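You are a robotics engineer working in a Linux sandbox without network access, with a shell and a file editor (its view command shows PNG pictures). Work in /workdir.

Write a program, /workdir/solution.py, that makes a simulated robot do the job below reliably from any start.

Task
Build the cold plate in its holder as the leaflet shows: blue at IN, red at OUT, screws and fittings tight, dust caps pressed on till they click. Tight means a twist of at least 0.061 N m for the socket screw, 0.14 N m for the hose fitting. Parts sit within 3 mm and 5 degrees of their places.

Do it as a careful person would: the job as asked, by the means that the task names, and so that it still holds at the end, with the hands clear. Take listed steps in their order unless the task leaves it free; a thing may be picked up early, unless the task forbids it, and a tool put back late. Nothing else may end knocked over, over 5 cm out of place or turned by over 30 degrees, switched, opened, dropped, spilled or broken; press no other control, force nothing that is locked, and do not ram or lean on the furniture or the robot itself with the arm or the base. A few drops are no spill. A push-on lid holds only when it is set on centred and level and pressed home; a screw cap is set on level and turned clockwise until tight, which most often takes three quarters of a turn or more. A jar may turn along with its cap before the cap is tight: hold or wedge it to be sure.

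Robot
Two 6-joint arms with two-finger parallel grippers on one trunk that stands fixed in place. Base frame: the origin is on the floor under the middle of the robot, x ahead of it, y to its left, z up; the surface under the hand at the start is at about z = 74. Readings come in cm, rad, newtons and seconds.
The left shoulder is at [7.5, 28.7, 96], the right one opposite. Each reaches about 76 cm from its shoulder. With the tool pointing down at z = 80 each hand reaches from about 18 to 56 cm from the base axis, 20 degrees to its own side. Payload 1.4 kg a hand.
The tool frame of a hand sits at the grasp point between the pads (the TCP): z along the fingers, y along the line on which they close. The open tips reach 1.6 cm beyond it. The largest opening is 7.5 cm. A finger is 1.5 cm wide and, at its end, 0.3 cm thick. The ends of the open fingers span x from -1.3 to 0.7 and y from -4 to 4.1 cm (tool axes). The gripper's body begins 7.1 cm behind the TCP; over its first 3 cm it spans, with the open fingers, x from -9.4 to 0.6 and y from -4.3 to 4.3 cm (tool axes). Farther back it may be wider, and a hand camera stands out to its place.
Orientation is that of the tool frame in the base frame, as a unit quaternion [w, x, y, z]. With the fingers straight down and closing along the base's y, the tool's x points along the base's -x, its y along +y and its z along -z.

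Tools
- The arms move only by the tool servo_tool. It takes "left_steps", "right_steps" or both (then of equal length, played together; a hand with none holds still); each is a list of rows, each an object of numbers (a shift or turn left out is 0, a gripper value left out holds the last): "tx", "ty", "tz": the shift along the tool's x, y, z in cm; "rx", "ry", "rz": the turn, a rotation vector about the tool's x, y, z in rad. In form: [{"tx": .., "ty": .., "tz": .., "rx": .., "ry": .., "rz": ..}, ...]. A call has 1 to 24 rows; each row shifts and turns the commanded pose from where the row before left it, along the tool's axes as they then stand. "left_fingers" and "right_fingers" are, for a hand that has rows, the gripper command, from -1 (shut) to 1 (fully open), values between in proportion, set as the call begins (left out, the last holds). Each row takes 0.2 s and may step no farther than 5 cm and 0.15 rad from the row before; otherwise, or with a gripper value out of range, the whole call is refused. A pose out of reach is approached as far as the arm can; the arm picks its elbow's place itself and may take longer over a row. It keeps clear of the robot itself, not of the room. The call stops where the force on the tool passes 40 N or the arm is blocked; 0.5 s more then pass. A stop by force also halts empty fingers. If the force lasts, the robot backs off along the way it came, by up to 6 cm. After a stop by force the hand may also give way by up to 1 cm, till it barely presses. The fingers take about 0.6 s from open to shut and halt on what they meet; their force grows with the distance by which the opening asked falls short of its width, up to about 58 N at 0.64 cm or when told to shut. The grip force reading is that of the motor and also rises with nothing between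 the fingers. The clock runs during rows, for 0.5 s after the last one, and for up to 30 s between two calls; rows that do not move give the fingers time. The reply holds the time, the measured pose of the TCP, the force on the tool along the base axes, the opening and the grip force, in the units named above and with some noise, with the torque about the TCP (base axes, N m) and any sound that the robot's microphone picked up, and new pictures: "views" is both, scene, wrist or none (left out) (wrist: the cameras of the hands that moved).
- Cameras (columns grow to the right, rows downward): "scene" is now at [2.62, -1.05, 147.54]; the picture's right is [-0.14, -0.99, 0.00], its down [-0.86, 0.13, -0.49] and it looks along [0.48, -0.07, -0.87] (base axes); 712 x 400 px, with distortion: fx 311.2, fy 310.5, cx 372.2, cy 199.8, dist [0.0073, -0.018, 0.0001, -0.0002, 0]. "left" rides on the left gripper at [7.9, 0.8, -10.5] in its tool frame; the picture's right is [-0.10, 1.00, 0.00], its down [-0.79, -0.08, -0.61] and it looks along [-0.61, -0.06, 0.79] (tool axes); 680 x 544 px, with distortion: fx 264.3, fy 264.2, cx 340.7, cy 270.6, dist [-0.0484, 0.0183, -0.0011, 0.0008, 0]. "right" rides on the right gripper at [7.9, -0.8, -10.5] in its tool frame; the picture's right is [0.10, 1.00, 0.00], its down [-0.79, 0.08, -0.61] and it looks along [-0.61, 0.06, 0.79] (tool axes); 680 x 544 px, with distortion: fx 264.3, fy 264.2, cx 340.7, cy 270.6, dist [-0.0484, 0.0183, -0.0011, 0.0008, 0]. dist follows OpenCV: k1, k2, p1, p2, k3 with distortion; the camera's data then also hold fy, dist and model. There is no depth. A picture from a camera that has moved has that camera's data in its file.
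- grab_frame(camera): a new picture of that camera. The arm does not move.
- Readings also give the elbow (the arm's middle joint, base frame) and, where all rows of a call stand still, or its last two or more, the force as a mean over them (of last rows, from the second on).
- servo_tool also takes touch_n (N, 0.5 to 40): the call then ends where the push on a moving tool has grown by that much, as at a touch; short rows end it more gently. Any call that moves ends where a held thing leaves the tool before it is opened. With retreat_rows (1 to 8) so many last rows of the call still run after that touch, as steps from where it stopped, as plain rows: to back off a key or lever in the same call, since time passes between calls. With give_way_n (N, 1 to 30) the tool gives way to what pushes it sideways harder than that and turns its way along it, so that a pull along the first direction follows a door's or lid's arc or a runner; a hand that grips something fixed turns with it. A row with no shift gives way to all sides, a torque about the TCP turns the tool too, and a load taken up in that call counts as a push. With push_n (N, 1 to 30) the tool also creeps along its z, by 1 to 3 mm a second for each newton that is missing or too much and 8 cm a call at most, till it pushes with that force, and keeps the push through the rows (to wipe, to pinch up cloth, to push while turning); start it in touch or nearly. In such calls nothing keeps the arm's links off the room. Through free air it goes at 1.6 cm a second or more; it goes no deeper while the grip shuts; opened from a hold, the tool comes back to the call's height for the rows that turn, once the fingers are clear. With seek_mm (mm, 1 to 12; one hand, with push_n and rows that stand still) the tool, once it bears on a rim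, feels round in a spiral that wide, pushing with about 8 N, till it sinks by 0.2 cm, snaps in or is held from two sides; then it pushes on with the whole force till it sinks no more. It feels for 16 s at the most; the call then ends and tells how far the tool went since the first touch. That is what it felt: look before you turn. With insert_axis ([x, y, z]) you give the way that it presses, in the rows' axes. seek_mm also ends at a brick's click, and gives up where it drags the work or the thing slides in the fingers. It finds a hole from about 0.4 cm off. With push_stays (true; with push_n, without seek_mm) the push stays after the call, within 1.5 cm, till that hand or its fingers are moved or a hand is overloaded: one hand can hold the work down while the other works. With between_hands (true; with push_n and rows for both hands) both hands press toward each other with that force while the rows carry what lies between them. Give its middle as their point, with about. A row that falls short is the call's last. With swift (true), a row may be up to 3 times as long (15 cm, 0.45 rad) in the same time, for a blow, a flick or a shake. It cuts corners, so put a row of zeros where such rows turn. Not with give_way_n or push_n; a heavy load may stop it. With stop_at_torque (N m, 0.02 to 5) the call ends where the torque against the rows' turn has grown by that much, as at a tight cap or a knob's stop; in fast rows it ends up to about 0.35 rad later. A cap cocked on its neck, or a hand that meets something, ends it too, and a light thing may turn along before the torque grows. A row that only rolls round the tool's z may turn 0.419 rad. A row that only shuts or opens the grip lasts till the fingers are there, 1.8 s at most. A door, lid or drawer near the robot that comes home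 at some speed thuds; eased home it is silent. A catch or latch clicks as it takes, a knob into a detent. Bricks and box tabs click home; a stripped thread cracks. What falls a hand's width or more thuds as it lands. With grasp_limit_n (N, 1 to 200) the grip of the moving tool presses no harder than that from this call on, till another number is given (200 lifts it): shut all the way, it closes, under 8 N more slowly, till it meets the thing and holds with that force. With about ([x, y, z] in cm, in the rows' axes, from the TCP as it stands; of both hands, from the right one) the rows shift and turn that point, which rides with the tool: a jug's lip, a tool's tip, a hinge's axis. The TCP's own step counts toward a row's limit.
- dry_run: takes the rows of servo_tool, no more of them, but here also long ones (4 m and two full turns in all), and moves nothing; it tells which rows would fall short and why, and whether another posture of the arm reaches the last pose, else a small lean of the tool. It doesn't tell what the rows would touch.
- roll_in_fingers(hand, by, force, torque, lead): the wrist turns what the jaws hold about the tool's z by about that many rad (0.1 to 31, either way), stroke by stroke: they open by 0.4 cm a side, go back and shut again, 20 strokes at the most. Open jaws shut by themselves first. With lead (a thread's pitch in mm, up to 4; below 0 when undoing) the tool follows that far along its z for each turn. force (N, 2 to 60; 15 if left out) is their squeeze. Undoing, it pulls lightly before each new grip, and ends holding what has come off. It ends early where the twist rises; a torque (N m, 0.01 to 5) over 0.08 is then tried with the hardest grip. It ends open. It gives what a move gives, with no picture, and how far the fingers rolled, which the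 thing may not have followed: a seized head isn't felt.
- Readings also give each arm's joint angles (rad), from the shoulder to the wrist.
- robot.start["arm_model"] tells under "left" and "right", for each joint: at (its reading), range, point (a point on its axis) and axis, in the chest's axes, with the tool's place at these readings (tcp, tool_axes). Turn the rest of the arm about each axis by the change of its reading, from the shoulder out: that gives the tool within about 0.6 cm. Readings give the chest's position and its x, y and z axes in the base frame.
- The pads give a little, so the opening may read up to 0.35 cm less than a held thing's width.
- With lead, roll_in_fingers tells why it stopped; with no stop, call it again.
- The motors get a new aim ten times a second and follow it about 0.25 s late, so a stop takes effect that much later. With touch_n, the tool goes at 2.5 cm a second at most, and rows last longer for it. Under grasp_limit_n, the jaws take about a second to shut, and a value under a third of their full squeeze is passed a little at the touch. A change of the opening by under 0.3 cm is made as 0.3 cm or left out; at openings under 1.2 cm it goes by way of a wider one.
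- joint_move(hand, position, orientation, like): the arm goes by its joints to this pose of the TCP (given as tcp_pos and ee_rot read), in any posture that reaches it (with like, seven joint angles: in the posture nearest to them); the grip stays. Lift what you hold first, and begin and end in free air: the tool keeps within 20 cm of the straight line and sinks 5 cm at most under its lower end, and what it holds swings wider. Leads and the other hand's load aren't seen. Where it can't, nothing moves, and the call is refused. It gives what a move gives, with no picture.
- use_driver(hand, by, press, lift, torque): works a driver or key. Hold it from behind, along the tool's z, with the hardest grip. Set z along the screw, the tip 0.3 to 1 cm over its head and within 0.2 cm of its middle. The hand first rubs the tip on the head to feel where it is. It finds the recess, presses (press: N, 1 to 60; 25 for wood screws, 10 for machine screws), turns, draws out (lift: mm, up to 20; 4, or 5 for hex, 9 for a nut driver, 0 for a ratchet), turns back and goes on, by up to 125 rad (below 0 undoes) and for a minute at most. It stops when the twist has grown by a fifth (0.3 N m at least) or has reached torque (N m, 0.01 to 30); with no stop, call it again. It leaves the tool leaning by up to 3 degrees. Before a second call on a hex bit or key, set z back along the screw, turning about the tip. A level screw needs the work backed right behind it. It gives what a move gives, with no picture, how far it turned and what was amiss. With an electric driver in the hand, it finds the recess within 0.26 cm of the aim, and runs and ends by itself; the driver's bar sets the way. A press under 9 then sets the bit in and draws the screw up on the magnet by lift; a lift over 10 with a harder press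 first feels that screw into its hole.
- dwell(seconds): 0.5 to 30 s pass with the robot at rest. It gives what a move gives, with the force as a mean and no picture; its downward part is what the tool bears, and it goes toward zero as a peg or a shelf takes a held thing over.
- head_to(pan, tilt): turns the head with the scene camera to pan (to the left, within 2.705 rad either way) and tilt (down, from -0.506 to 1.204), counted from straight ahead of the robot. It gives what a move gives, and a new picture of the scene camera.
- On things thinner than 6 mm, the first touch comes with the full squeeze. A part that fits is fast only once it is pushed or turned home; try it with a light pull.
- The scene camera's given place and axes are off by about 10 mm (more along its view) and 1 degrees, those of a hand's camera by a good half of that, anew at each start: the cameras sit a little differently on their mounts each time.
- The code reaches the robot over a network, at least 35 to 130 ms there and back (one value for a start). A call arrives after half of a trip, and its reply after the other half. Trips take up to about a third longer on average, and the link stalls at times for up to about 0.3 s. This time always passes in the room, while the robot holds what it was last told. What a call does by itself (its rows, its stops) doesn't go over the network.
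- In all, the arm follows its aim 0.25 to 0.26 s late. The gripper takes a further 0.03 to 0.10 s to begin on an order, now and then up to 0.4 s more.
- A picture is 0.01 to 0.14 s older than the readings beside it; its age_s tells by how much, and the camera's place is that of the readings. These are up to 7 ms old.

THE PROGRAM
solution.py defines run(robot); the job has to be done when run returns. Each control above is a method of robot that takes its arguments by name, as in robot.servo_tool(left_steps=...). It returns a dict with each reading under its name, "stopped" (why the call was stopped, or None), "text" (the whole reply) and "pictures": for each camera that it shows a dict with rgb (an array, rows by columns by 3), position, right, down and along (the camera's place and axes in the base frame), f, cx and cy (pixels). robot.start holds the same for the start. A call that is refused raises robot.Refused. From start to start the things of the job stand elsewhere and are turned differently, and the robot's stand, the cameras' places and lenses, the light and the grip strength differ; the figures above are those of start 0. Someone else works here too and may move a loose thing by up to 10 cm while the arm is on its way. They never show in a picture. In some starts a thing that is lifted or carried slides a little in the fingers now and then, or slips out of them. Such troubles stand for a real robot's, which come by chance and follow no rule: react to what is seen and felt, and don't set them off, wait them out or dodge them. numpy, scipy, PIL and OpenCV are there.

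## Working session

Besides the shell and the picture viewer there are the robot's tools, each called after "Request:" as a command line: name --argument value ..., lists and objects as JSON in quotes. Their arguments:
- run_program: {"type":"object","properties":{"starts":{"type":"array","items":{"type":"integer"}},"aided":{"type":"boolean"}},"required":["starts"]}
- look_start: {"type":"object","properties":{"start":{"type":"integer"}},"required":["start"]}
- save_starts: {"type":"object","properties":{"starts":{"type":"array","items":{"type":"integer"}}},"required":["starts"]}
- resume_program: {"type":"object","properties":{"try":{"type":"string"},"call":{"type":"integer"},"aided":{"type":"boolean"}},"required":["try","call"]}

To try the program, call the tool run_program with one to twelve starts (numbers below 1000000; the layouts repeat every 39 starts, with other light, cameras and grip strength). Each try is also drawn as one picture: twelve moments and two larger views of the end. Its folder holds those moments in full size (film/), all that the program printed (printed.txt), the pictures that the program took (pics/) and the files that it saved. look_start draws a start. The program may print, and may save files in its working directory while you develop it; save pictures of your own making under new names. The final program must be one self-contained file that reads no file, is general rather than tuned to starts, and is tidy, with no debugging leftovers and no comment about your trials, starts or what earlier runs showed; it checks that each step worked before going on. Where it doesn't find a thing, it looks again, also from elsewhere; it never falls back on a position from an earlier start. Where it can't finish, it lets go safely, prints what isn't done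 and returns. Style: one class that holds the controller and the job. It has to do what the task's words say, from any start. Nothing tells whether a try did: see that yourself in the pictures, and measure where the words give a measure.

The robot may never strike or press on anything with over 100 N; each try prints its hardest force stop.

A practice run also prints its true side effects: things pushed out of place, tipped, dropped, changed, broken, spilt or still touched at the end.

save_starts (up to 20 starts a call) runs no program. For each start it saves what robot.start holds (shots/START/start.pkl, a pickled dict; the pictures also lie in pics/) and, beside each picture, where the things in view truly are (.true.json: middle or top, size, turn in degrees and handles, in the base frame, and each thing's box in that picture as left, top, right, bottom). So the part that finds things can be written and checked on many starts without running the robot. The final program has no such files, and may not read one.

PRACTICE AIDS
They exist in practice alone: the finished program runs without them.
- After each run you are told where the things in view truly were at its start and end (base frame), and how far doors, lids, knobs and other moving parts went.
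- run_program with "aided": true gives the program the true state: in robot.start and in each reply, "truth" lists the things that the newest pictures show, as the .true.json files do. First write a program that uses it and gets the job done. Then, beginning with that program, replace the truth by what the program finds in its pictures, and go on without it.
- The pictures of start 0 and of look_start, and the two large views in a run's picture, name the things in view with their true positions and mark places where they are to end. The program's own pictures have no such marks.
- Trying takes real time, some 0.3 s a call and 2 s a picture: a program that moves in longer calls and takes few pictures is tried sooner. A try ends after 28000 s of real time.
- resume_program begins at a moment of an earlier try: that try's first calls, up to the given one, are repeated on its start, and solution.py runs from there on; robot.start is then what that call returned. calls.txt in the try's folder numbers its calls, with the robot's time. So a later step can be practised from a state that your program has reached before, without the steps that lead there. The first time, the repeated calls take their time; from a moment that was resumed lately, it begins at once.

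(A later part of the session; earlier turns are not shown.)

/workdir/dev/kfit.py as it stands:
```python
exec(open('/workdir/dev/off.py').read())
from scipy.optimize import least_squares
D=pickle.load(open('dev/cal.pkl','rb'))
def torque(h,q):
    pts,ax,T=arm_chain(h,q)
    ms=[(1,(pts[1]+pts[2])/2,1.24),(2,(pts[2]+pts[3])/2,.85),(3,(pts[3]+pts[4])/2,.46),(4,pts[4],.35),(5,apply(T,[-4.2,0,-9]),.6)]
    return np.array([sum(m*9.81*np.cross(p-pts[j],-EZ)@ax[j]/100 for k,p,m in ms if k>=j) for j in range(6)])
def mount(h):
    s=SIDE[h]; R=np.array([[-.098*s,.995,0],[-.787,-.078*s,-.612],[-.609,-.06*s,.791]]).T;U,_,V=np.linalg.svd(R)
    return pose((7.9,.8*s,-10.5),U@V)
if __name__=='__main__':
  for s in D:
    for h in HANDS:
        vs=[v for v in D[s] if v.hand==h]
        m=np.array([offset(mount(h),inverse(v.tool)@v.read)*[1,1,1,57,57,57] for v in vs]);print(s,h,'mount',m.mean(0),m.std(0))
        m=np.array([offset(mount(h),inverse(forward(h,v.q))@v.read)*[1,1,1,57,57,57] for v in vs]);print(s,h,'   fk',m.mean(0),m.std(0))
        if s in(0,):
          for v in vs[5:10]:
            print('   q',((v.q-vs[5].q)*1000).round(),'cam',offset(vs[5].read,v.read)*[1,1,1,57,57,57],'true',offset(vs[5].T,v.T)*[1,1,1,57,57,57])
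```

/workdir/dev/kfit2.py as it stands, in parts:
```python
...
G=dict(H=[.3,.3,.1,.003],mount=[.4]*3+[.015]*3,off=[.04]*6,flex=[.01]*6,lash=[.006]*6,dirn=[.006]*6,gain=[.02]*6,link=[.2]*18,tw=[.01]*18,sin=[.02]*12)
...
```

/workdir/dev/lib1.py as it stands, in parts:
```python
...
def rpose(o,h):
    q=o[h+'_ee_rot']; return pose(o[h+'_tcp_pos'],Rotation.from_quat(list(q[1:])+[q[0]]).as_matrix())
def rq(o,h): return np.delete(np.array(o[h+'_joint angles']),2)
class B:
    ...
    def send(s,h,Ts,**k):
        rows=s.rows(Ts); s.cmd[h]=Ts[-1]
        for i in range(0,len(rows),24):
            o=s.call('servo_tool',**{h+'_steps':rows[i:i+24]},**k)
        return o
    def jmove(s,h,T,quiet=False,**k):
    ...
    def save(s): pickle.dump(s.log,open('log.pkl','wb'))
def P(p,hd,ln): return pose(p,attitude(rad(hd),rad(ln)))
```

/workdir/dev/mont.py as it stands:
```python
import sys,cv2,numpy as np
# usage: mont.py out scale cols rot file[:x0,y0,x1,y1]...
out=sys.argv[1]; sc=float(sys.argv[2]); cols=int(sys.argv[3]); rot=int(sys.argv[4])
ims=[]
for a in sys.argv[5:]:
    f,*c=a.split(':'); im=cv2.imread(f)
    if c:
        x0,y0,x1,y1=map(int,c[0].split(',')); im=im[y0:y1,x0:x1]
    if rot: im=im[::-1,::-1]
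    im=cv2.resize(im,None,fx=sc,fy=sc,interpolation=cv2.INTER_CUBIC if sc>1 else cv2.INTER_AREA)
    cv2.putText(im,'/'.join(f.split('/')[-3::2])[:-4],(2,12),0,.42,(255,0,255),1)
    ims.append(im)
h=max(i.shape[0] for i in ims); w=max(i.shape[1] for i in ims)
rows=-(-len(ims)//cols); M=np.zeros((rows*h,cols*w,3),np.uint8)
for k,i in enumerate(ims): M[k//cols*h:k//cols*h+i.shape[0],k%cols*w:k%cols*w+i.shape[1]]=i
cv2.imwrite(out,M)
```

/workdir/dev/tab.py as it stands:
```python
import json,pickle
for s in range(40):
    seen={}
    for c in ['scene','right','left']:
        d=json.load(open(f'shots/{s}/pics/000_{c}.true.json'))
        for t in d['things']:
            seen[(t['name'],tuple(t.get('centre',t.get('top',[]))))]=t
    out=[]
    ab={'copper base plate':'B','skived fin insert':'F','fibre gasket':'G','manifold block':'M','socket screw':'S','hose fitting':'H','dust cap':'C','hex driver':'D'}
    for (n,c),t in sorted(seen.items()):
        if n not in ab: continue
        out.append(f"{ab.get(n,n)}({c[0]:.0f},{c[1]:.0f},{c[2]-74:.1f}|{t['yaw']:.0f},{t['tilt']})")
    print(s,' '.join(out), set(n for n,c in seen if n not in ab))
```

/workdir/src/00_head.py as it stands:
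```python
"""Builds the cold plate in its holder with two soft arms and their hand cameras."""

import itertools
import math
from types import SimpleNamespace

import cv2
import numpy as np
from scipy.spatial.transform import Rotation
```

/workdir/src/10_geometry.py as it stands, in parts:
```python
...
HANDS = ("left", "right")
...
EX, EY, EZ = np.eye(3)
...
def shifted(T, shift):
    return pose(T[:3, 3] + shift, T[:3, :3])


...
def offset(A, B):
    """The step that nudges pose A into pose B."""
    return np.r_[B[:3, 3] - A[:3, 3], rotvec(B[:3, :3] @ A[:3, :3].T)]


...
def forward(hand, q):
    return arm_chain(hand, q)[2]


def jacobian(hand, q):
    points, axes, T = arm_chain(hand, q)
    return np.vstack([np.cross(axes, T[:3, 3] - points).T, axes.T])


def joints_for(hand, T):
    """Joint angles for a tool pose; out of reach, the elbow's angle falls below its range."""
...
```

View /workdir/start0/pics/000_scene.png

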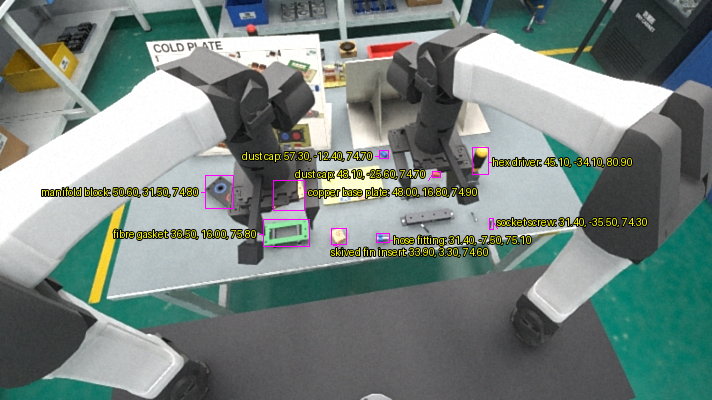

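```bash
cd /workdir && python dev/tab.py | cut -c1-420 | head -12; ls runs/005_start0 runs/005_start0/pics | head -100 | tr '\n' ' '; cat shots/0/pics/000_scene.true.json | head -c 1500
```

```text
0 B(48,17,0.9|105,0) C(48,-26,0.7|72,90) C(57,-12,0.7|34,90) G(36,16,1.8|-90,0) D(45,-34,6.9|-90,2) H(31,-8,1.1|-97,90) H(52,-28,1.1|-105,90) M(51,32,0.8|-135,0) F(34,3,0.6|-160,0) F(57,15,0.6|40,0) S(31,-13,0.3|-146,85) S(31,-36,0.3|-134,85) S(32,-19,0.3|124,85) S(34,-32,0.3|-61,85) set()
1 B(51,19,0.9|-6,0) C(55,-11,0.7|86,90) C(58,-10,0.7|162,90) G(36,21,1.8|-90,0) D(45,-29,6.9|-90,2) H(44,-13,2.3|-90,0) H(49,-24,1.1|84,90) M(41,42,0.8|-107,0) F(36,32,0.6|-1,0) F(37,7,0.6|173,0) S(31,-7,0.3|-64,85) S(36,-5,0.3|-147,84) S(38,-14,0.3|-101,85) S(41,-34,0.3|-141,84) {'fansink leaflet'}
2 B(42,26,0.9|132,0) C(50,-10,0.7|-48,90) C(61,10,0.7|97,90) G(32,26,1.8|-90,0) D(40,-24,6.9|-90,2) H(38,-8,2.3|-90,0) H(42,-9,1.1|132,90) M(31,42,0.8|34,0) F(31,8,0.6|50,0) F(46,-19,0.6|-176,0) S(26,9,0.3|48,85) S(28,2,0.3|-169,85) S(34,0,0.3|169,85) S(41,-18,0.3|-174,85) {'fansink leaflet', 'cold plate leaflet'}
3 B(39,14,0.9|-55,0) C(38,-26,1.0|-106,0) C(50,4,0.7|71,90) G(26,16,1.8|-90,0) D(35,-34,6.9|-90,2) H(26,-3,1.1|154,90) H(46,-24,1.1|-72,90) M(29,32,0.8|53,0) F(28,6,0.6|164,0) F(42,-16,0.6|111,0) S(21,-5,0.3|-173,85) S(26,-27,0.6|-75,97) S(28,-22,0.3|-95,85) S(30,-29,0.3|148,85) {'fansink leaflet', 'cold plate leaflet'}
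4 B(53,28,0.9|-98,0) C(55,-3,0.7|-114,90) C(61,-12,0.7|92,90) G(42,26,1.8|-90,0) D(50,-24,6.9|-90,2) H(53,-18,1.1|-134,90) H(57,-9,1.1|96,90) M(54,48,0.8|173,0) F(38,38,0.6|53,0) F(38,-23,0.6|-77,0) S(34,-16,0.3|-62,85) S(38,-9,0.3|79,85) S(42,2,0.3|156,85) S(44,-10,0.3|-120,85) {'cold plate leaflet'}
5 B(58,22,0.9|-105,0) C(61,-22,0.7|-52,90) C(64,-17,0.7|-145,90) G(46,21,1.8|-90,0) D(55,-29,6.9|-90,2) H(44,-1,1.1|172,90) H(49,-30,1.1|98,90) M(49,36,0.8|-81,0) F(47,11,0.6|-163,0) F(61,-10,0.6|0,0) S(40,0,0.3|144,85) S(41,-25,0.3|159,85) S(46,-14,1.7|-90,0) S(50,-25,0.3|-127,85) set()
6 B(40,11,0.9|-82,0) C(30,-34,0.7|100,90) C(43,-25,0.7|-123,90) G(26,11,1.8|-90,0) D(35,-39,6.9|-90,2) H(31,-17,1.5|69,44) H(37,-32,1.1|-117,90) M(39,32,0.8|-156,0) F(21,13,0.6|123,0) F(26,-9,0.6|80,0) S(19,-20,0.3|-118,84) S(19,-10,0.3|151,85) S(23,-25,0.3|112,85) S(29,-15,0.3|-65,85) {'fansink leaflet', 'cold plate leaflet'}
7 B(47,17,0.9|11,0) C(46,-22,1.0|-79,0) C(53,-5,0.7|-85,90) G(32,21,1.8|-90,0) D(40,-29,6.9|-90,2) H(38,-17,2.3|-90,0) H(44,-14,1.1|131,90) M(50,48,0.8|-154,0) F(35,-27,0.6|178,0) F(51,-10,0.6|121,0) S(28,-12,0.3|170,85) S(29,-0,0.3|169,85) S(33,-20,0.3|-103,85) S(34,4,0.3|-159,85) {'fansink leaflet', 'cold plate leaflet'}
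8 B(51,30,0.9|-98,0) C(54,-7,0.7|116,90) C(62,5,0.7|-122,90) G(42,26,1.8|-90,0) D(50,-24,6.9|-90,2) H(41,6,1.1|-20,90) H(56,-13,1.1|156,90) M(52,47,0.8|-88,0) F(41,44,0.6|-27,0) F(47,17,0.6|69,0) S(40,13,0.3|-170,85) S(40,-12,1.7|-90,0) S(45,-23,0.3|-157,85) S(48,-8,1.7|18,0) {'cold plate leaflet'}
9 B(53,15,0.9|-67,0) C(57,-16,0.7|78,90) C(57,-28,0.7|28,90) G(36,16,1.8|-90,0) D(45,-34,6.9|-90,2) H(50,-16,1.1|150,90) H(56,-21,1.1|178,90) M(56,32,0.8|72,0) F(39,1,0.6|-93,0) F(58,4,0.6|-170,0) S(31,-27,0.3|-151,84) S(38,-8,0.3|-158,85) S(39,-34,0.3|-173,85) S(52,-26,0.3|-102,85) {'fansink leaflet'}
10 B(51,25,0.9|-86,0) C(53,-14,0.7|-69,90) C(60,-14,0.7|-9,90) G(42,21,1.8|-90,0) D(50,-29,6.9|-90,2) H(54,5,1.9|-65,90) H(56,-24,1.1|-122,90) M(60,26,0.8|88,0) F(36,21,0.6|-29,0) F(63,10,0.6|-150,0) S(38,2,0.3|-111,85) S(43,-16,0.3|-124,85) S(44,-6,0.3|-140,85) S(45,2,0.3|40,84) set()
11 B(52,22,0.9|115,0) C(54,-18,0.7|-156,90) C(60,-9,0.7|117,90) G(42,21,1.8|-90,0) D(50,-29,6.9|-90,2) H(48,-17,2.3|-90,0) H(54,-4,1.9|-14,90) M(49,41,0.8|30,0) F(43,4,0.6|76,0) F(65,12,0.6|26,0) S(35,-9,0.3|-116,84) S(36,-12,0.3|-110,85) S(38,-4,0.3|-147,85) S(38,2,0.3|-91,85) set()
runs/005_start0: calls.txt film film.png pics printed.txt solution.py  runs/005_start0/pics: 000_left.json 000_left.png 000_right.json 000_right.png 000_scene.json 000_scene.png 004_left.json 004_left.png 006_left.json 006_left.png 008_left.json 008_left.png 010_left.json 010_left.png 013_left.json 013_left.png 015_left.json 015_left.png 018_left.json 018_left.png 021_left.json 021_left.png 023_left.json 023_left.png 025_left.json 025_left.png 027_left.json 027_left.png 031_left.json 031_left.png 033_left.json 033_left.png 036_left.json 036_left.png 038_left.json 038_left.png 040_left.json 040_left.png 043_left.json 043_left.png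 049_right.json 049_right.png 051_right.json 051_right.png 054_right.json 054_right.png 056_right.json 056_right.png 058_right.json 058_right.png 060_right.json 060_right.png 063_right.json 063_right.png 065_right.json 065_right.png 068_right.json 068_right.png 071_right.json 071_right.png 074_right.json 074_right.png {"time_s": 0.0, "things": [{"name": "copper base plate", "centre": [48.0, 16.8, 74.9], "size": [11.2, 5.6, 1.8], "yaw": 105.0, "tilt": 0, "foot_top_z": [74.0, 75.7], "box": [273, 180, 304, 210]}, {"name": "skived fin insert", "centre": [33.9, 3.3, 74.6], "size": [3.2, 2.6, 1.3], "yaw": -160.0, "tilt": 0, "foot_top_z": [74.0, 75.3], "box": [331, 228, 346, 244]}, {"name": "skived fin insert", "centre": [57.3, 15.0, 74.6], "size": [3.2, 2.6, 1.3], "yaw": 40.0, "tilt": 0, "foot_top_z": [74.0, 75.3]}, {"name": "fibre gasket", "centre": [36.5, 16.0, 75.8], "size": [11.2, 5.6, 0.2], "yaw": -90.0, "tilt": 0, "foot_top_z": [75.7, 75.9], "box": [263, 219, 309, 246]}, {"name": "manifold block", "centre": [50.6, 31.5, 74.8], "size": [11.2, 5.6, 1.6], "yaw": -135.0, "tilt": 0, "foot_top_z": [74.0, 75.6], "box": [205, 175, 233, 208]}, {"name": "socket screw", "centre": [32.5, -18.7, 74.3], "size": [0.8, 0.8, 2.7], "yaw": 124.0, "tilt": 85, "foot_top_z": [73.7, 74.9]}, {"name": "socket screw", "centre": [30.7, -13.2, 74.3], "size": [0.8, 0.8, 2.7], "yaw": -146.0, "tilt": 85, "foot_top_z": [73.7, 74.9]}, {"name": "socket screw", "centre": [31.4, -35.5, 74.3], "size": [0.8, 0.8, 2.7], "yaw": -134.0, "tilt": 85, "foot_top_z": [73.7, 74.9], "box": [489, 218, 493, 229]}, {"name": "socket screw", "centre": [34.0, -32.0, 74.3], "size": [0.8, 0.8, 2.7], "yaw": -61.0, "tilt": 85, "foot_top_z": [73.7, 74.9]}, {"name": "hose fitting", "centre": [31.4, -7.5, 75.1], "size": [2.2, 2.2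, 3.2], "yaw": -97.0
```

```bash
cd /workdir && python - <<'E'
import json
for s in range(39):
    seen={}
    for c in ['scene','right','left']:
        for t in json.load(open(f'shots/{s}/pics/000_{c}.true.json'))['things']: seen[t['name']]=t
    g=seen['fibre gasket']['centre'];H=(g[0]+12,g[1]-18)
    o=f"{s} H({H[0]:.1f},{H[1]:.1f})"
    for n in seen:
        if 'leaf' in n:
            t=seen[n];c=t['centre'];o+=f" {n[:4]}({c[0]-H[0]:.1f},{c[1]-H[1]:.1f}|{t['yaw']:.0f})"
            if s==2:print(t)
    print(o,end='; ')
E
python dev/mont.py /tmp/a.png 1.6 2 0 runs/008_start0/pics/00[1-9]_scene.png:100,0,620,320 runs/008_start2/pics/00[1-9]_scene.png:100,0,620,320 runs/008_start5/pics/00[1-9]_scene.png:100,0,620,320 runs/008_start8/pics/00[1-9]_scene.png:100,0,620,320 2>&1 | tail -1; ls runs/008_start0/pics | grep scene
```

```text
0 H(48.5,-2.0); 1 H(48.5,3.0) fans(22.1,-23.0|90); {'name': 'fansink leaflet', 'centre': [65.6, -15.0, 87.3], 'size': [42.0, 19.3, 26.5], 'yaw': 90.0, 'tilt': 0, 'foot_top_z': [74.0, 100.5], 'box': [-11, 282, 290, 456]}
{'name': 'cold plate leaflet', 'centre': [64.3, 35.9, 87.3], 'size': [42.0, 19.3, 26.5], 'yaw': -84.0, 'tilt': 0, 'foot_top_z': [74.0, 100.5], 'box': [305, 241, 624, 451]}
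2 H(43.5,8.0) fans(22.1,-23.0|90) cold(20.8,27.9|-84); 3 H(38.5,-2.0) fans(22.1,-23.0|90) cold(20.1,30.9|-98); 4 H(53.5,8.0) cold(22.7,23.4|-99); 5 H(58.5,3.0); 6 H(38.5,-7.0) fans(22.1,-23.0|90) cold(26.4,26.4|-93); 7 H(43.5,3.0) cold(25.4,25.2|-92) fans(22.1,-23.0|90); 8 H(53.5,8.0) cold(18.8,22.8|-86); 9 H(48.5,-2.0) fans(22.1,-23.0|90); 10 H(53.5,3.0); 11 H(53.5,3.0); 12 H(48.5,13.0) cold(26.8,25.2|-99); 13 H(43.5,3.0) fans(22.1,-23.0|90) cold(23.5,28.2|-87); 14 H(43.5,-7.0) fans(22.1,-23.0|90); 15 H(48.5,-2.0); 16 H(53.5,8.0); 17 H(48.5,13.0) cold(16.4,20.6|-89); 18 H(38.5,-2.0) fans(22.1,-23.0|90) cold(25.9,25.7|-99); 19 H(38.5,8.0) fans(22.1,-23.0|90) cold(19.7,30.3|-102); 20 H(43.5,13.0) cold(28.1,22.0|-94); 21 H(48.5,8.0) cold(23.2,23.4|-100) fans(22.1,-23.0|90); 22 H(58.5,3.0); 23 H(48.5,8.0); 24 H(53.5,-2.0) cold(19.7,21.8|-90); 25 H(53.5,-2.0); 26 H(38.5,3.0) fans(22.1,-23.0|90) cold(23.5,28.5|-94); 27 H(48.5,13.0); 28 H(53.5,3.0) cold(25.1,23.7|-89); 29 H(43.5,-2.0) cold(25.2,26.4|-97) fans(22.1,-23.0|90); 30 H(48.5,8.0); 31 H(48.5,3.0) fans(22.1,-23.0|90) cold(22.1,25.7|-88); 32 H(43.5,3.0) cold(27.8,21.0|-89) fans(22.1,-23.0|90); 33 H(53.5,-7.0); 34 H(43.5,-2.0) cold(24.0,26.8|-82); 35 H(48.5,-2.0) fans(22.1,-23.0|90); 36 H(58.5,13.0); 37 H(53.5,3.0); 38 H(53.5,3.0); TypeError: 'NoneType' object is not subscriptable
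000_scene.json
000_scene.png
004_scene.json
004_scene.png
```

```bash
cd /workdir; python dev/mont.py /tmp/a.png 1.5 2 0 runs/008_start{0,2,5,8}/pics/004_scene.png:80,0,620,330
```

```text
[ WARN:0@0.029] global loadsave.cpp:275 findDecoder imread_('runs/008_start5/pics/004_scene.png'): can't open/read file: check file path/integrity
Traceback (most recent call last):
  File "/workdir/dev/mont.py", line 8, in <module>
    x0,y0,x1,y1=map(int,c[0].split(',')); im=im[y0:y1,x0:x1]
                                             ~~^^^^^^^^^^^^^
TypeError: 'NoneType' object is not subscriptable
```

View /tmp/a.png

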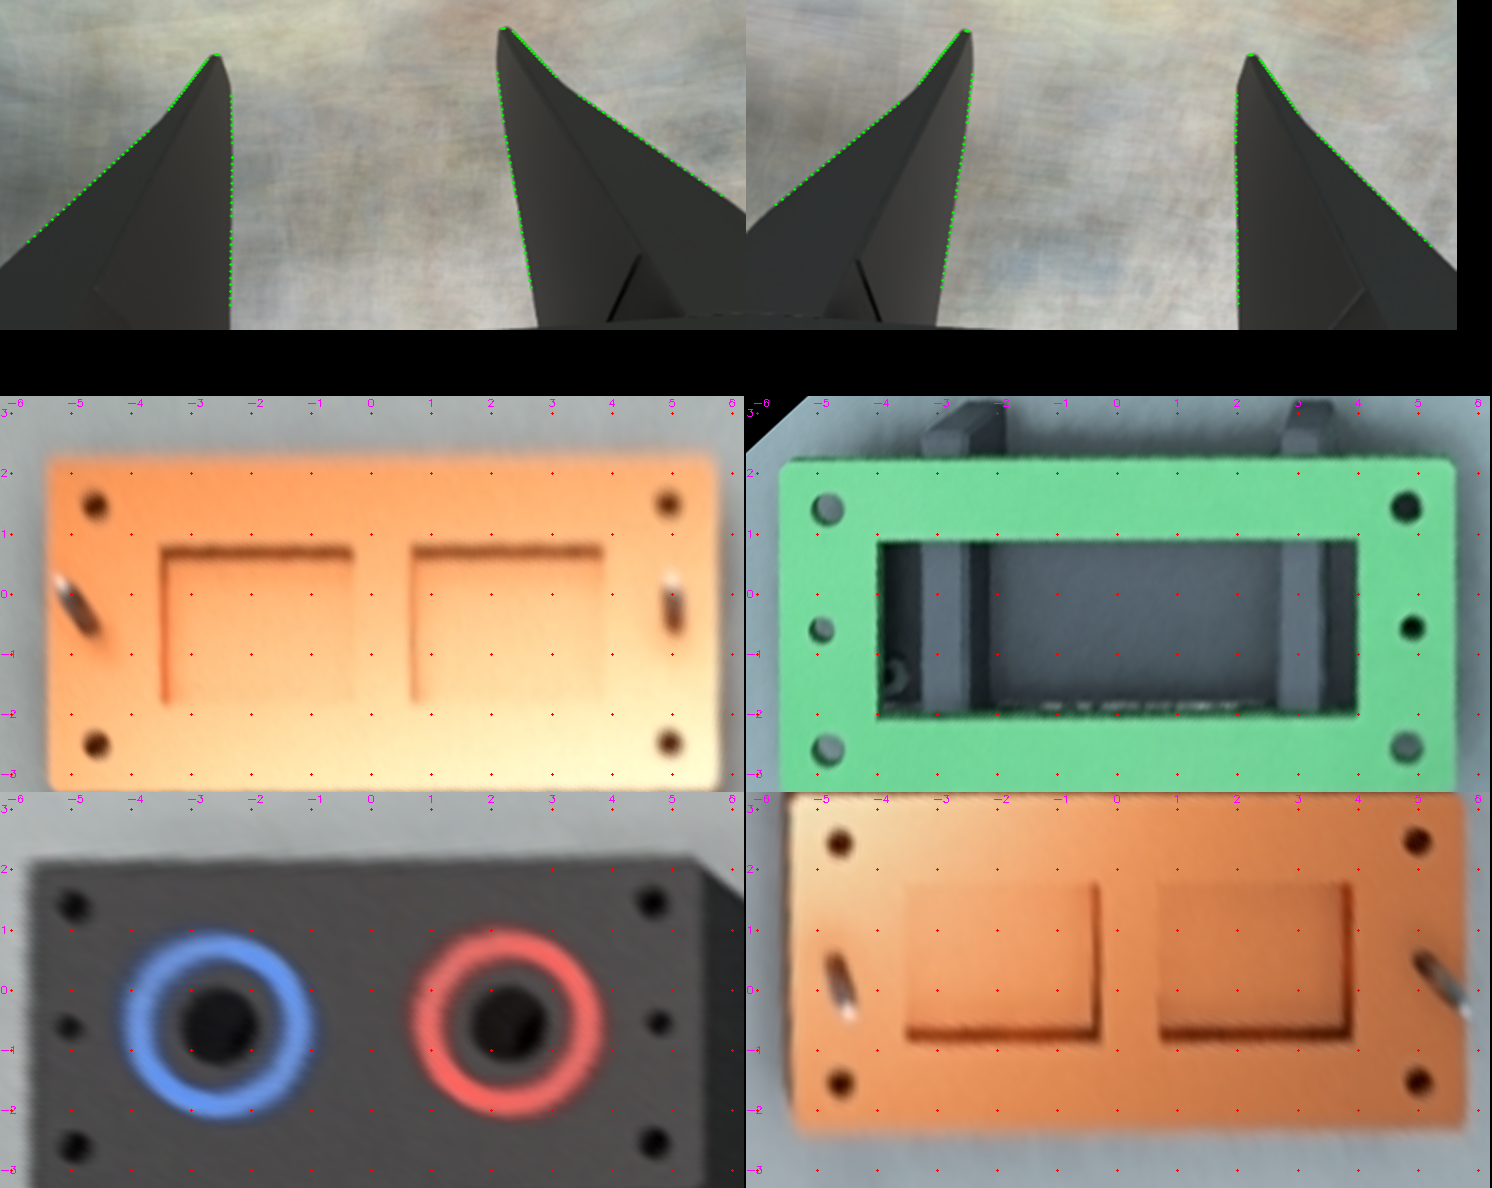

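```bash
cd /workdir && python dev/mont.py /tmp/a.png 1.5 2 0 $(for s in 0 2 5 8; do echo $(ls runs/008_start$s/pics/*scene.png | tail -1):80,0,620,330; done)
```

```text
(no output)
```

View /tmp/a.png

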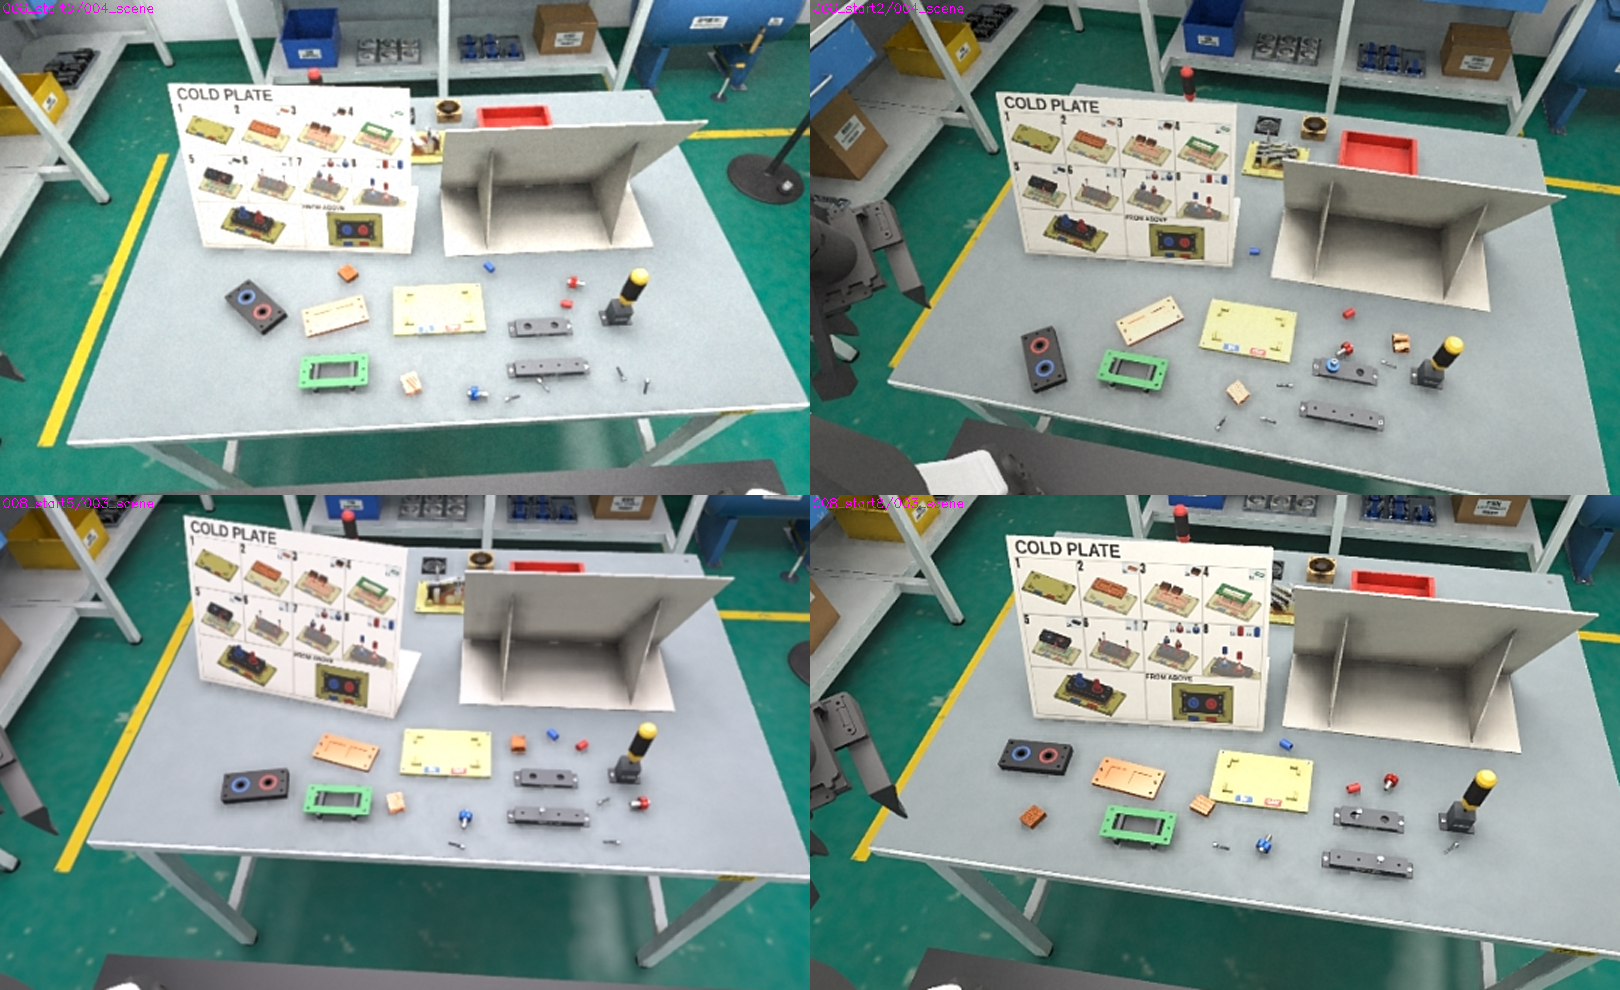

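```bash
cd /workdir && cat > dev/e2.py <<'E'
def run(robot):
    b=B(robot); h='left'
    T=P([50,8,84.],-25,40); b.jmove(h,T); q0=joints_for(h,T)
    for i in range(8): b.send(h,[b.cmd[h]]*2)
    band=np.array([4,17,10,8,7,6.5])*1e-3
    # slow vertical descent in 1 mm calls
    for i in range(40): b.send(h,[b.cmd[h],shifted(b.cmd[h],-.1*EZ)])
    # repeated approaches from above with shifted aim
    for i in range(12):
        A=shifted(T,[.03*i,.03*i,0])
        b.send(h,[b.cmd[h]]+[shifted(A,[0,y,z]) for y,z in ((1,1.5),(1,3),(1,3),(.7,2),(.4,1),(.2,.5),(0,0))])
    # slow lateral
    for i in range(30): b.send(h,[b.cmd[h],shifted(b.cmd[h],.05*EY)])
    for i in range(30): b.send(h,[b.cmd[h],shifted(b.cmd[h],.05*EX)])
    # single joint pulses
    for j in range(4):
        q=joints_for(h,rpose(b.last,h)); b.send(h,[b.cmd[h],forward(h,q)])
        for a in (1,1.25,1.5,1.75,2,2.5):
          for sg in (1,-1):
            q=joints_for(h,rpose(b.last,h)); d=np.eye(6)[j]*band[j]*a*sg
            b.send(h,[b.cmd[h],forward(h,q+d),forward(h,q)])
    b.save()
E
cat src/00_head.py src/10_geometry.py dev/lib1.py dev/e2.py > solution.py
```

```text
(no output)
```

Request:
run_program --starts '[0,2]' --aided true

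```text
start 0: the program crashed; ended at 41 s after 50 calls; force stops 0; side effects: none; picture: runs/010_start0/film.png
truly, at the start (base frame, cm): copper base plate middle [48.0, 16.8, 74.9], turned 105.0 degrees; skived fin insert middle [33.9, 3.3, 74.6], turned -160.0 degrees; skived fin insert middle [57.3, 15.0, 74.6], turned 40.0 degrees; fibre gasket middle [36.5, 16.0, 75.8], turned -90.0 degrees; manifold block middle [50.6, 31.5, 74.8], turned -135.0 degrees; socket screw middle [32.5, -18.7, 74.3], turned 124.0 degrees; socket screw middle [30.7, -13.2, 74.3], turned -146.0 degrees; socket screw middle [31.4, -35.5, 74.3], turned -134.0 degrees; socket screw middle [34.0, -32.0, 74.3], turned -61.0 degrees; hose fitting middle [31.4, -7.5, 75.1], turned -97.0 degrees; dust cap middle [57.3, -12.4, 74.7], turned 34.0 degrees; hose fitting middle [52.5, -28.1, 75.1], turned -105.0 degrees; dust cap middle [48.1, -25.6, 74.7], turned 72.0 degrees; hex driver middle [45.1, -34.1, 80.9], turned -90.0 degrees
truly, at the end (base frame, cm): copper base plate middle [48.0, 16.8, 74.9], turned 105.0 degrees; skived fin insert middle [33.9, 3.3, 74.6], turned -160.0 degrees; skived fin insert middle [57.3, 15.0, 74.6], turned 40.0 degrees; fibre gasket middle [36.5, 16.0, 75.8], turned -90.0 degrees; manifold block middle [50.6, 31.5, 74.8], turned -135.0 degrees; socket screw middle [32.5, -18.7, 74.3], turned 124.0 degrees; socket screw middle [30.7, -13.2, 74.3], turned -146.0 degrees; socket screw middle [31.4, -35.5, 74.3], turned -134.0 degrees; socket screw middle [34.0, -32.0, 74.3], turned -61.0 degrees; hose fitting middle [31.4, -7.5, 75.1], turned -97.0 degrees; dust cap middle [57.3, -12.4, 74.7], turned 34.0 degrees; hose fitting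 middle [52.5, -28.1, 75.1], turned -105.0 degrees; dust cap middle [48.1, -25.6, 74.7], turned 72.0 degrees; cold plate leaflet middle [73.4, 22.7, 87.3], turned -95.0 degrees; hex driver middle [45.1, -34.1, 80.9], turned -90.0 degrees; fansink leaflet middle [70.6, -25.0, 87.3], turned 90.0 degrees
move left [50.  8. 84.] dq [  5. -12. -14.  13.  -3.   5.] ik [ 1.  0.  0. -1.  2. -0.] None
Traceback (most recent call last):
  File "solution.py", line 189, in run
    b.send(h,[b.cmd[h]]+[shifted(A,[0,y,z]) for y,z in ((1,1.5),(1,3),(1,3),(.7,2),(.4,1),(.2,.5),(0,0))])
    ~~~~~~^^^^^^^^^^^^^^^^^^^^^^^^^^^^^^^^^^^^^^^^^^^^^^^^^^^^^^^^^^^^^^^^^^^^^^^^^^^^^^^^^^^^^^^^^^^^^^^^
  File "solution.py", line 163, in send
    o=s.call('servo_tool',**{h+'_steps':rows[i:i+24]},**k)
  File "solution.py", line 150, in call
    o=getattr(s.r,name)(**k)
Refused: row 1 steps farther than a row can; nothing moved

start 2: the program crashed; ended at 39 s after 50 calls; force stops 0; side effects: none; picture: runs/010_start2/film.png
truly, at the start (base frame, cm): copper base plate middle [42.0, 26.3, 74.9], turned 132.0 degrees; skived fin insert middle [31.1, 7.6, 74.6], turned 50.0 degrees; skived fin insert middle [45.7, -19.4, 74.6], turned -176.0 degrees; fibre gasket middle [31.5, 26.0, 75.8], turned -90.0 degrees; manifold block middle [31.0, 42.3, 74.8], turned 34.0 degrees; socket screw middle [34.1, 0.0, 74.3], turned 169.0 degrees; socket screw middle [25.6, 9.3, 74.3], turned 48.0 degrees; socket screw middle [27.5, 1.8, 74.3], turned -169.0 degrees; socket screw middle [41.4, -17.5, 74.3], turned -174.0 degrees; hose fitting middle [38.5, -7.6, 76.3], turned -90.0 degrees; dust cap middle [61.4, 10.2, 74.7], turned 97.0 degrees; hose fitting middle [42.3, -9.4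, 75.1], turned 132.0 degrees; dust cap middle [50.2, -9.7, 74.7], turned -48.0 degrees; hex driver middle [40.1, -24.1, 80.9], turned -90.0 degrees; fansink leaflet middle [65.6, -15.0, 87.3], turned 90.0 degrees; cold plate leaflet middle [64.3, 35.9, 87.3], turned -84.0 degrees
truly, at the end (base frame, cm): copper base plate middle [42.0, 26.3, 74.9], turned 132.0 degrees; skived fin insert middle [31.1, 7.6, 74.6], turned 50.0 degrees; skived fin insert middle [45.7, -19.4, 74.6], turned -176.0 degrees; fibre gasket middle [31.5, 26.0, 75.8], turned -90.0 degrees; manifold block middle [31.0, 42.3, 74.8], turned 34.0 degrees; socket screw middle [34.1, 0.0, 74.3], turned 169.0 degrees; socket screw middle [25.6, 9.3, 74.3], turned 48.0 degrees; socket screw middle [27.5, 1.8, 74.3], turned -169.0 degrees; socket screw middle [41.4, -17.5, 74.3], turned -174.0 degrees; hose fitting middle [38.5, -7.6, 76.3], turned -90.0 degrees; dust cap middle [61.4, 10.2, 74.7], turned 97.0 degrees; hose fitting middle [42.3, -9.4, 75.1], turned 132.0 degrees; dust cap middle [50.2, -9.7, 74.7], turned -48.0 degrees; hex driver middle [40.1, -24.1, 80.9], turned -90.0 degrees; fansink leaflet middle [65.6, -15.0, 87.3], turned 90.0 degrees; cold plate leaflet middle [64.3, 35.9, 87.3], turned -84.0 degrees
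move left [50.  8. 84.] dq [ -4. -14. -14.  18.  -6.   8.] ik [ 1. -2.  2. -1.  1.  1.] None
Traceback (most recent call last):
  File "solution.py", line 189, in run
    b.send(h,[b.cmd[h]]+[shifted(A,[0,y,z]) for y,z in ((1,1.5),(1,3),(1,3),(.7,2),(.4,1),(.2,.5),(0,0))])
    ~~~~~~^^^^^^^^^^^^^^^^^^^^^^^^^^^^^^^^^^^^^^^^^^^^^^^^^^^^^^^^^^^^^^^^^^^^^^^^^^^^^^^^^^^^^^^^^^^^^^^^
  File "solution.py", line 163, in send
    o=s.call('servo_tool',**{h+'_steps':rows[i:i+24]},**k)
  File "solution.py", line 150, in call
    o=getattr(s.r,name)(**k)
Refused: row 1 steps farther than a row can; nothing moved
```

```bash
cd /workdir && sed -i 's/    # repeated approaches from above with shifted aim/    b.jmove(h,T,True)/' dev/e2.py && cat src/00_head.py src/10_geometry.py dev/lib1.py dev/e2.py > solution.py
```

```text
(no output)
```

Request:
run_program --starts '[0]' --aided true

```text
start 0: the program ran to its end; ended at 166 s after 174 calls; force stops 0; side effects: none; picture: runs/011_start0/film.png
truly, at the start (base frame, cm): copper base plate middle [48.0, 16.8, 74.9], turned 105.0 degrees; skived fin insert middle [33.9, 3.3, 74.6], turned -160.0 degrees; skived fin insert middle [57.3, 15.0, 74.6], turned 40.0 degrees; fibre gasket middle [36.5, 16.0, 75.8], turned -90.0 degrees; manifold block middle [50.6, 31.5, 74.8], turned -135.0 degrees; socket screw middle [32.5, -18.7, 74.3], turned 124.0 degrees; socket screw middle [30.7, -13.2, 74.3], turned -146.0 degrees; socket screw middle [31.4, -35.5, 74.3], turned -134.0 degrees; socket screw middle [34.0, -32.0, 74.3], turned -61.0 degrees; hose fitting middle [31.4, -7.5, 75.1], turned -97.0 degrees; dust cap middle [57.3, -12.4, 74.7], turned 34.0 degrees; hose fitting middle [52.5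, -28.1, 75.1], turned -105.0 degrees; dust cap middle [48.1, -25.6, 74.7], turned 72.0 degrees; hex driver middle [45.1, -34.1, 80.9], turned -90.0 degrees
truly, at the end (base frame, cm): copper base plate middle [48.0, 16.8, 74.9], turned 105.0 degrees; skived fin insert middle [33.9, 3.3, 74.6], turned -160.0 degrees; skived fin insert middle [57.3, 15.0, 74.6], turned 40.0 degrees; fibre gasket middle [36.5, 16.0, 75.8], turned -90.0 degrees; manifold block middle [50.6, 31.5, 74.8], turned -135.0 degrees; socket screw middle [32.5, -18.7, 74.3], turned 124.0 degrees; socket screw middle [30.7, -13.2, 74.3], turned -146.0 degrees; socket screw middle [31.4, -35.5, 74.3], turned -134.0 degrees; socket screw middle [34.0, -32.0, 74.3], turned -61.0 degrees; hose fitting middle [31.4, -7.5, 75.1], turned -97.0 degrees; dust cap middle [57.3, -12.4, 74.7], turned 34.0 degrees; hose fitting middle [52.5, -28.1, 75.1], turned -105.0 degrees; dust cap middle [48.1, -25.6, 74.7], turned 72.0 degrees; cold plate leaflet middle [73.4, 22.7, 87.3], turned -95.0 degrees; hex driver middle [45.1, -34.1, 80.9], turned -90.0 degrees; server heat sink middle [94.0, 0.0, 77.8], turned 90.0 degrees
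move left [50.  8. 84.] dq [  7. -14.  -9.   6.   1.   8.] ik [ 0.  1.  1. -0. -0. -0.] None
```

```bash
cd /workdir && cat > /tmp/a.py <<'E'
exec(open('dev/off.py').read())
L=pickle.load(open(sorted(glob.glob('runs/*_start0'))[-1]+'/log.pkl','rb'));h='left'
print(len(L),L[1]['left_tcp_pos'],L[1]['left_ee_rot'],L[1]['left_joint angles'])
o=np.array([offset(rpose(L[1],h),rpose(l,h)) for l in L[1:9]]);print('still',(o.std(0)*[10,10,10,1e3,1e3,1e3]).round(2),(np.std([rq(l,h) for l in L[1:9]],0)*1e3).round(2))
f=lambda a:' '.join(f'{x:.1f}' for x in a)
def show(a,b):
    p=np.array([l['left_tcp_pos'] for l in L[a:b]]);p=(p-[50,8,84])*10
    for k in range(3):print(' ','xyz'[k],f(p[:,k]))
print('descent');show(9,49)
print('approach');show(50,62)
print('y');show(62,92);print('x');show(92,122)
i=122
for j in range(4):
    q=np.array([(joints_for(h,rpose(l,h))+rq(l,h))/2 for l in L[i:i+13]]);print(j,f(np.diff(q[:,j])*1e3));i+=13
E
python /tmp/a.py
```

```text
174 [50.08, 7.55, 84.79] [0.34, 0.202, 0.915, -0.078] [0.475, 0.532, 0.0, 1.813, 0.084, 1.592, 0.033]
still [0.05 0.13 0.17 0.24 1.09 0.11] [0.   0.66 1.   0.87 0.   0.  ]
descent
  x 1.0 1.4 0.9 1.1 1.1 0.7 1.0 1.3 1.4 1.3 1.1 1.6 1.7 2.1 2.1 2.7 2.7 3.0 3.1 3.3 2.1 2.3 2.5 2.4 2.4 2.6 2.5 2.6 3.2 3.4 3.2 3.1 3.5 3.8 4.2 4.4 3.6 3.6 4.0 3.5
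  y -3.8 -3.8 -3.9 -3.6 -3.7 -3.3 -3.2 -3.2 -3.4 -3.3 -3.2 -3.3 -3.3 -3.3 -3.4 -3.7 -3.6 -3.4 -3.3 -3.5 -3.0 -2.9 -3.2 -3.2 -2.9 -2.9 -3.1 -3.2 -3.2 -3.3 -3.4 -3.6 -3.5 -3.9 -3.6 -3.6 -3.2 -3.5 -3.4 -3.6
  z 7.2 6.0 5.1 3.6 3.2 2.0 1.3 -0.2 -1.3 -1.8 -4.3 -4.0 -5.0 -6.5 -6.8 -7.6 -8.5 -9.1 -10.5 -11.4 -13.7 -15.0 -16.0 -16.1 -17.4 -18.4 -20.1 -20.3 -20.2 -21.4 -23.0 -23.5 -25.1 -26.8 -27.0 -28.1 -29.1 -29.9 -31.5 -31.9
approach
  x 5.2 6.3 5.2 5.6 5.8 6.8 6.5 6.6 6.4 7.3 7.1 8.0
  y -0.5 0.8 1.0 0.8 2.2 1.8 2.6 3.6 3.1 4.1 5.0 4.7
  z 8.2 7.8 7.4 7.2 7.0 6.8 6.5 6.2 6.5 5.7 5.3 5.5
y
  x 8.1 8.1 7.7 7.6 7.3 6.9 7.1 7.1 7.2 7.3 7.0 6.4 5.8 5.8 5.8 5.7 6.0 6.0 6.2 5.7 6.0 6.3 6.3 5.1 5.1 5.8 5.8 5.8 5.4 5.4
  y 4.6 4.7 5.3 5.4 6.6 6.1 6.9 7.0 7.4 7.3 7.6 8.0 8.9 9.0 9.3 9.4 10.7 10.8 11.4 12.0 12.9 13.8 13.9 15.3 15.3 16.5 16.5 16.6 18.0 18.1
  z 5.6 5.5 4.9 4.7 3.9 3.8 3.6 3.5 3.4 3.4 2.9 2.2 0.7 0.6 0.4 0.2 0.6 0.5 0.3 -0.9 -1.2 -0.9 -1.0 -2.8 -2.8 -2.9 -2.9 -3.0 -4.2 -4.3
x
  x 5.5 5.5 5.6 5.6 5.7 5.7 5.9 5.9 6.8 6.8 7.8 7.8 8.1 8.2 10.5 10.9 11.0 11.6 12.7 12.7 13.5 13.5 14.3 15.3 15.3 16.4 16.4 17.8 17.8 17.9
  y 18.5 18.5 18.9 19.0 19.1 19.1 19.3 19.3 20.6 20.5 20.2 20.2 20.4 20.4 19.6 19.5 19.5 19.1 19.0 19.1 19.4 19.4 19.2 19.9 19.8 19.2 19.2 19.4 19.4 19.4
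  z -4.4 -4.4 -4.0 -4.1 -4.2 -4.1 -4.2 -4.1 -4.2 -4.1 -3.0 -2.9 -2.8 -2.7 -1.2 -1.3 -1.2 -1.1 -0.8 -0.7 -1.6 -1.5 -1.7 -1.6 -1.5 -1.0 -1.0 -1.6 -1.5 -1.5
0 -0.1 -3.4 -1.7 -4.1 -0.9 -5.3 -2.2 -4.7 -2.1 -3.6 -4.4 -3.2
1 7.8 1.4 7.2 2.3 13.8 1.5 15.9 1.6 18.0 1.1 29.9 -3.6
2 2.5 2.1 5.1 -0.8 10.1 -1.1 3.8 -2.1 7.5 -0.6 11.0 -5.6
3 -4.2 -14.4 -7.3 -17.8 -7.3 -10.4 -7.2 -15.7 -1.3 -9.2 -1.0 -18.4
```

```bash
cd /workdir
cat > /tmp/a.py <<'E'
exec(open('dev/off.py').read())
for f,hs in (('011_start0',['left']),('008_start0',HANDS),('008_start2',HANDS),('008_start5',HANDS)):
  L=pickle.load(open(f'runs/{f}/log.pkl','rb'))
  for h in hs:
    A=[];Y=[];G=[]
    for l in L:
        if l['name']!='servo_tool':continue
        q=joints_for(h,rpose(l,h));J=jacobian(h,q)
        Y.append(J.T@np.r_[np.array(l[h+'_wrist_force'])/100,l[h+'_ft_torque']]);A.append(joints_for(h,l['cmd'][h])-q)
        M=np.eye(6);M[:3,3:]=np.cross(np.eye(3),l['cmd'][h][:3,3]-L[0]['cmd'][h][:3,3]).T;G.append(np.linalg.inv(J)@M)
    A=np.array(A);Y=np.array(Y);G=np.array(G)
    X=np.concatenate([G,-Y[:,:,None]*np.eye(6)],2).reshape(-1,12);x=np.linalg.lstsq(X,A.ravel(),rcond=None)[0]
    print(f,h,'G',(x[:6]*[10,10,10,1e3,1e3,1e3]).round(1),'K',(1/x[6:]).round(1),'res',((A.ravel()-X@x).reshape(-1,6).std(0)*1e3).round(1),'sd',(A.std(0)*1e3).round(1),'tau',Y.std(0).round(2))
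E
python /tmp/a.py; sed -n 1,30p dev/kfit2.py
```

```text
011_start0 left G [-1.1  0.2 -0.9  2.7  3.8 -1.6] K [ 314.2  157.5   76.   -62.8 -151.3   31.7] res [ 3.3  7.9  8.1 10.7  3.1  3.7] sd [ 3.4  8.2 10.6 11.6  3.1  4.1] tau [0.29 0.38 0.51 0.28 0.09 0.04]
008_start0 left G [-0.8 -0.2  0.1 -5.2 -4.9  0.3] K [   269.3    -71.3    183.3 -12473.7    124.3     66.6] res [3.3 9.  9.5 8.1 4.7 4.6] sd [ 4.8 11.1 11.3  8.1  6.3  5.9] tau [0.3  0.51 1.04 0.87 0.12 0.12]
008_start0 right G [-0.1  1.   1.2  2.1 -8.2  0.6] K [ 350.3 -114.6  223.2 -661.2   93.4  119.3] res [2.9 9.2 6.  6.5 4.8 4.7] sd [ 3.9 11.1  8.9  7.2  7.2  5.5] tau [0.27 0.51 1.   0.82 0.1  0.11]
008_start2 left G [-0.8 -1.3  0.2 -1.1 -4.8  0.6] K [ 450.7  -78.4  129.8 1691.5   48.4   25.9] res [4.5 9.5 8.  6.9 5.6 6. ] sd [ 3.4 11.2 10.9  6.9  6.   6.5] tau [0.22 0.26 0.72 0.53 0.09 0.09]
008_start2 right G [ 0.3 -0.5  2.8  2.1 -6.1 -1.4] K [  150.9   -94.6   149.   -673.2 -1804.2    28.6] res [ 3.8 11.6  6.5  6.5  5.3  8.2] sd [ 6.8 11.4  8.8  6.5  7.  10.2] tau [0.27 0.45 0.85 0.66 0.12 0.1 ]
008_start5 left G [-0.4 -0.4  1.  -1.2 -3.9 -1.1] K [ 659.4 -191.5  164.2  997.7 -409.9   78.9] res [ 4.  10.8  6.6  7.2  6.   4.8] sd [ 3.9 10.8  8.2  7.2  7.2  5.2] tau [0.28 0.38 0.81 0.65 0.12 0.09]
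008_start5 right G [-0.5 -0.1  0.3  0.4 -3.4 -2.1] K [ 329.1 -105.8  173.6 -588.3  -57.4   56.5] res [ 3.2 10.6  7.5  7.2  5.3  6.9] sd [ 4.  11.8  9.6  7.3  6.3  6.7] tau [0.24 0.52 1.01 0.8  0.09 0.1 ]
__name__='x'
exec(open('/workdir/dev/kfit.py').read())
def chain2(hand,q,dl,dr):
    s = SIDE[hand]
    links = np.array(((6, 30 * s, 96), (2, 0, 0), (0, 0, UPPER_ARM), (24.5, 0, 6), (0, 0, -7.4), (0, 0, 0)))+dl
    turns = q - np.array([0, 0, 1, 1, 1, 0]) * math.pi / 2
    p, R = np.zeros(3), np.eye(3)
    for link, axis, turn,r in zip(links, (-s * EZ, EY, EY, EY, s * EX, s * EZ), turns,dr):
        p = p + R @ link; R = R @ rot(r)@ rot(axis * turn)
    R = R @ DOWN
    return pose(p + R @ WRIST_TO_TCP, R)
G=dict(H=[.3,.3,.1,.003],mount=[.4]*3+[.015]*3,off=[.04]*6,flex=[.01]*6,lash=[.006]*6,dirn=[.006]*6,gain=[.02]*6,link=[.2]*18,tw=[.01]*18,sin=[.02]*12)
def run(vs,h,use,show=False):
    idx={};n=0
    for k in use: idx[k]=slice(n,n+len(G[k]));n+=len(G[k])
    def get(x,k): return x[idx[k]]*G[k] if k in idx else np.zeros(len(G[k]))
    def errs(x):
        g=lambda k:get(x,k);M=nudged(mount(h),g('mount'));Hh=g('H');out=[];out2=[]
        for v in vs:
            dq=v.qq-qm
            q=v.qq+g('off')+g('flex')*v.tau+g('lash')*np.tanh(v.tau/.03)+g('dirn')*v.dirn+g('gain')*dq+g('sin')[:6]*np.sin(v.qq)+g('sin')[6:]*np.cos(v.qq)
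            T=chain2(h,q,g('link').reshape(6,3),g('tw').reshape(6,3))
            T=v.H@inverse(nudged(v.H,np.r_[Hh[:3],0,0,Hh[3]]))@T
            out.append(v.W@offset(T@M@inverse(v.T)@v.H,v.H));out2.append(offset(T,v.T@inverse(M)))
        return np.array(out),np.array(out2)
    r=least_squares(lambda x:np.r_[errs(x)[0].ravel(),x],np.zeros(n),max_nfev=6)
    e=errs(r.x)[1]*[10,10,10,57,57,57]
    print('  ',' '.join(use[3:]).ljust(32),round(r.cost),e.std(0).round(2))
    if show:
        for k in use: print('       ',k,(get(r.x,k)*(1000 if k not in('H','mount','link') else 1)).round(2))
```

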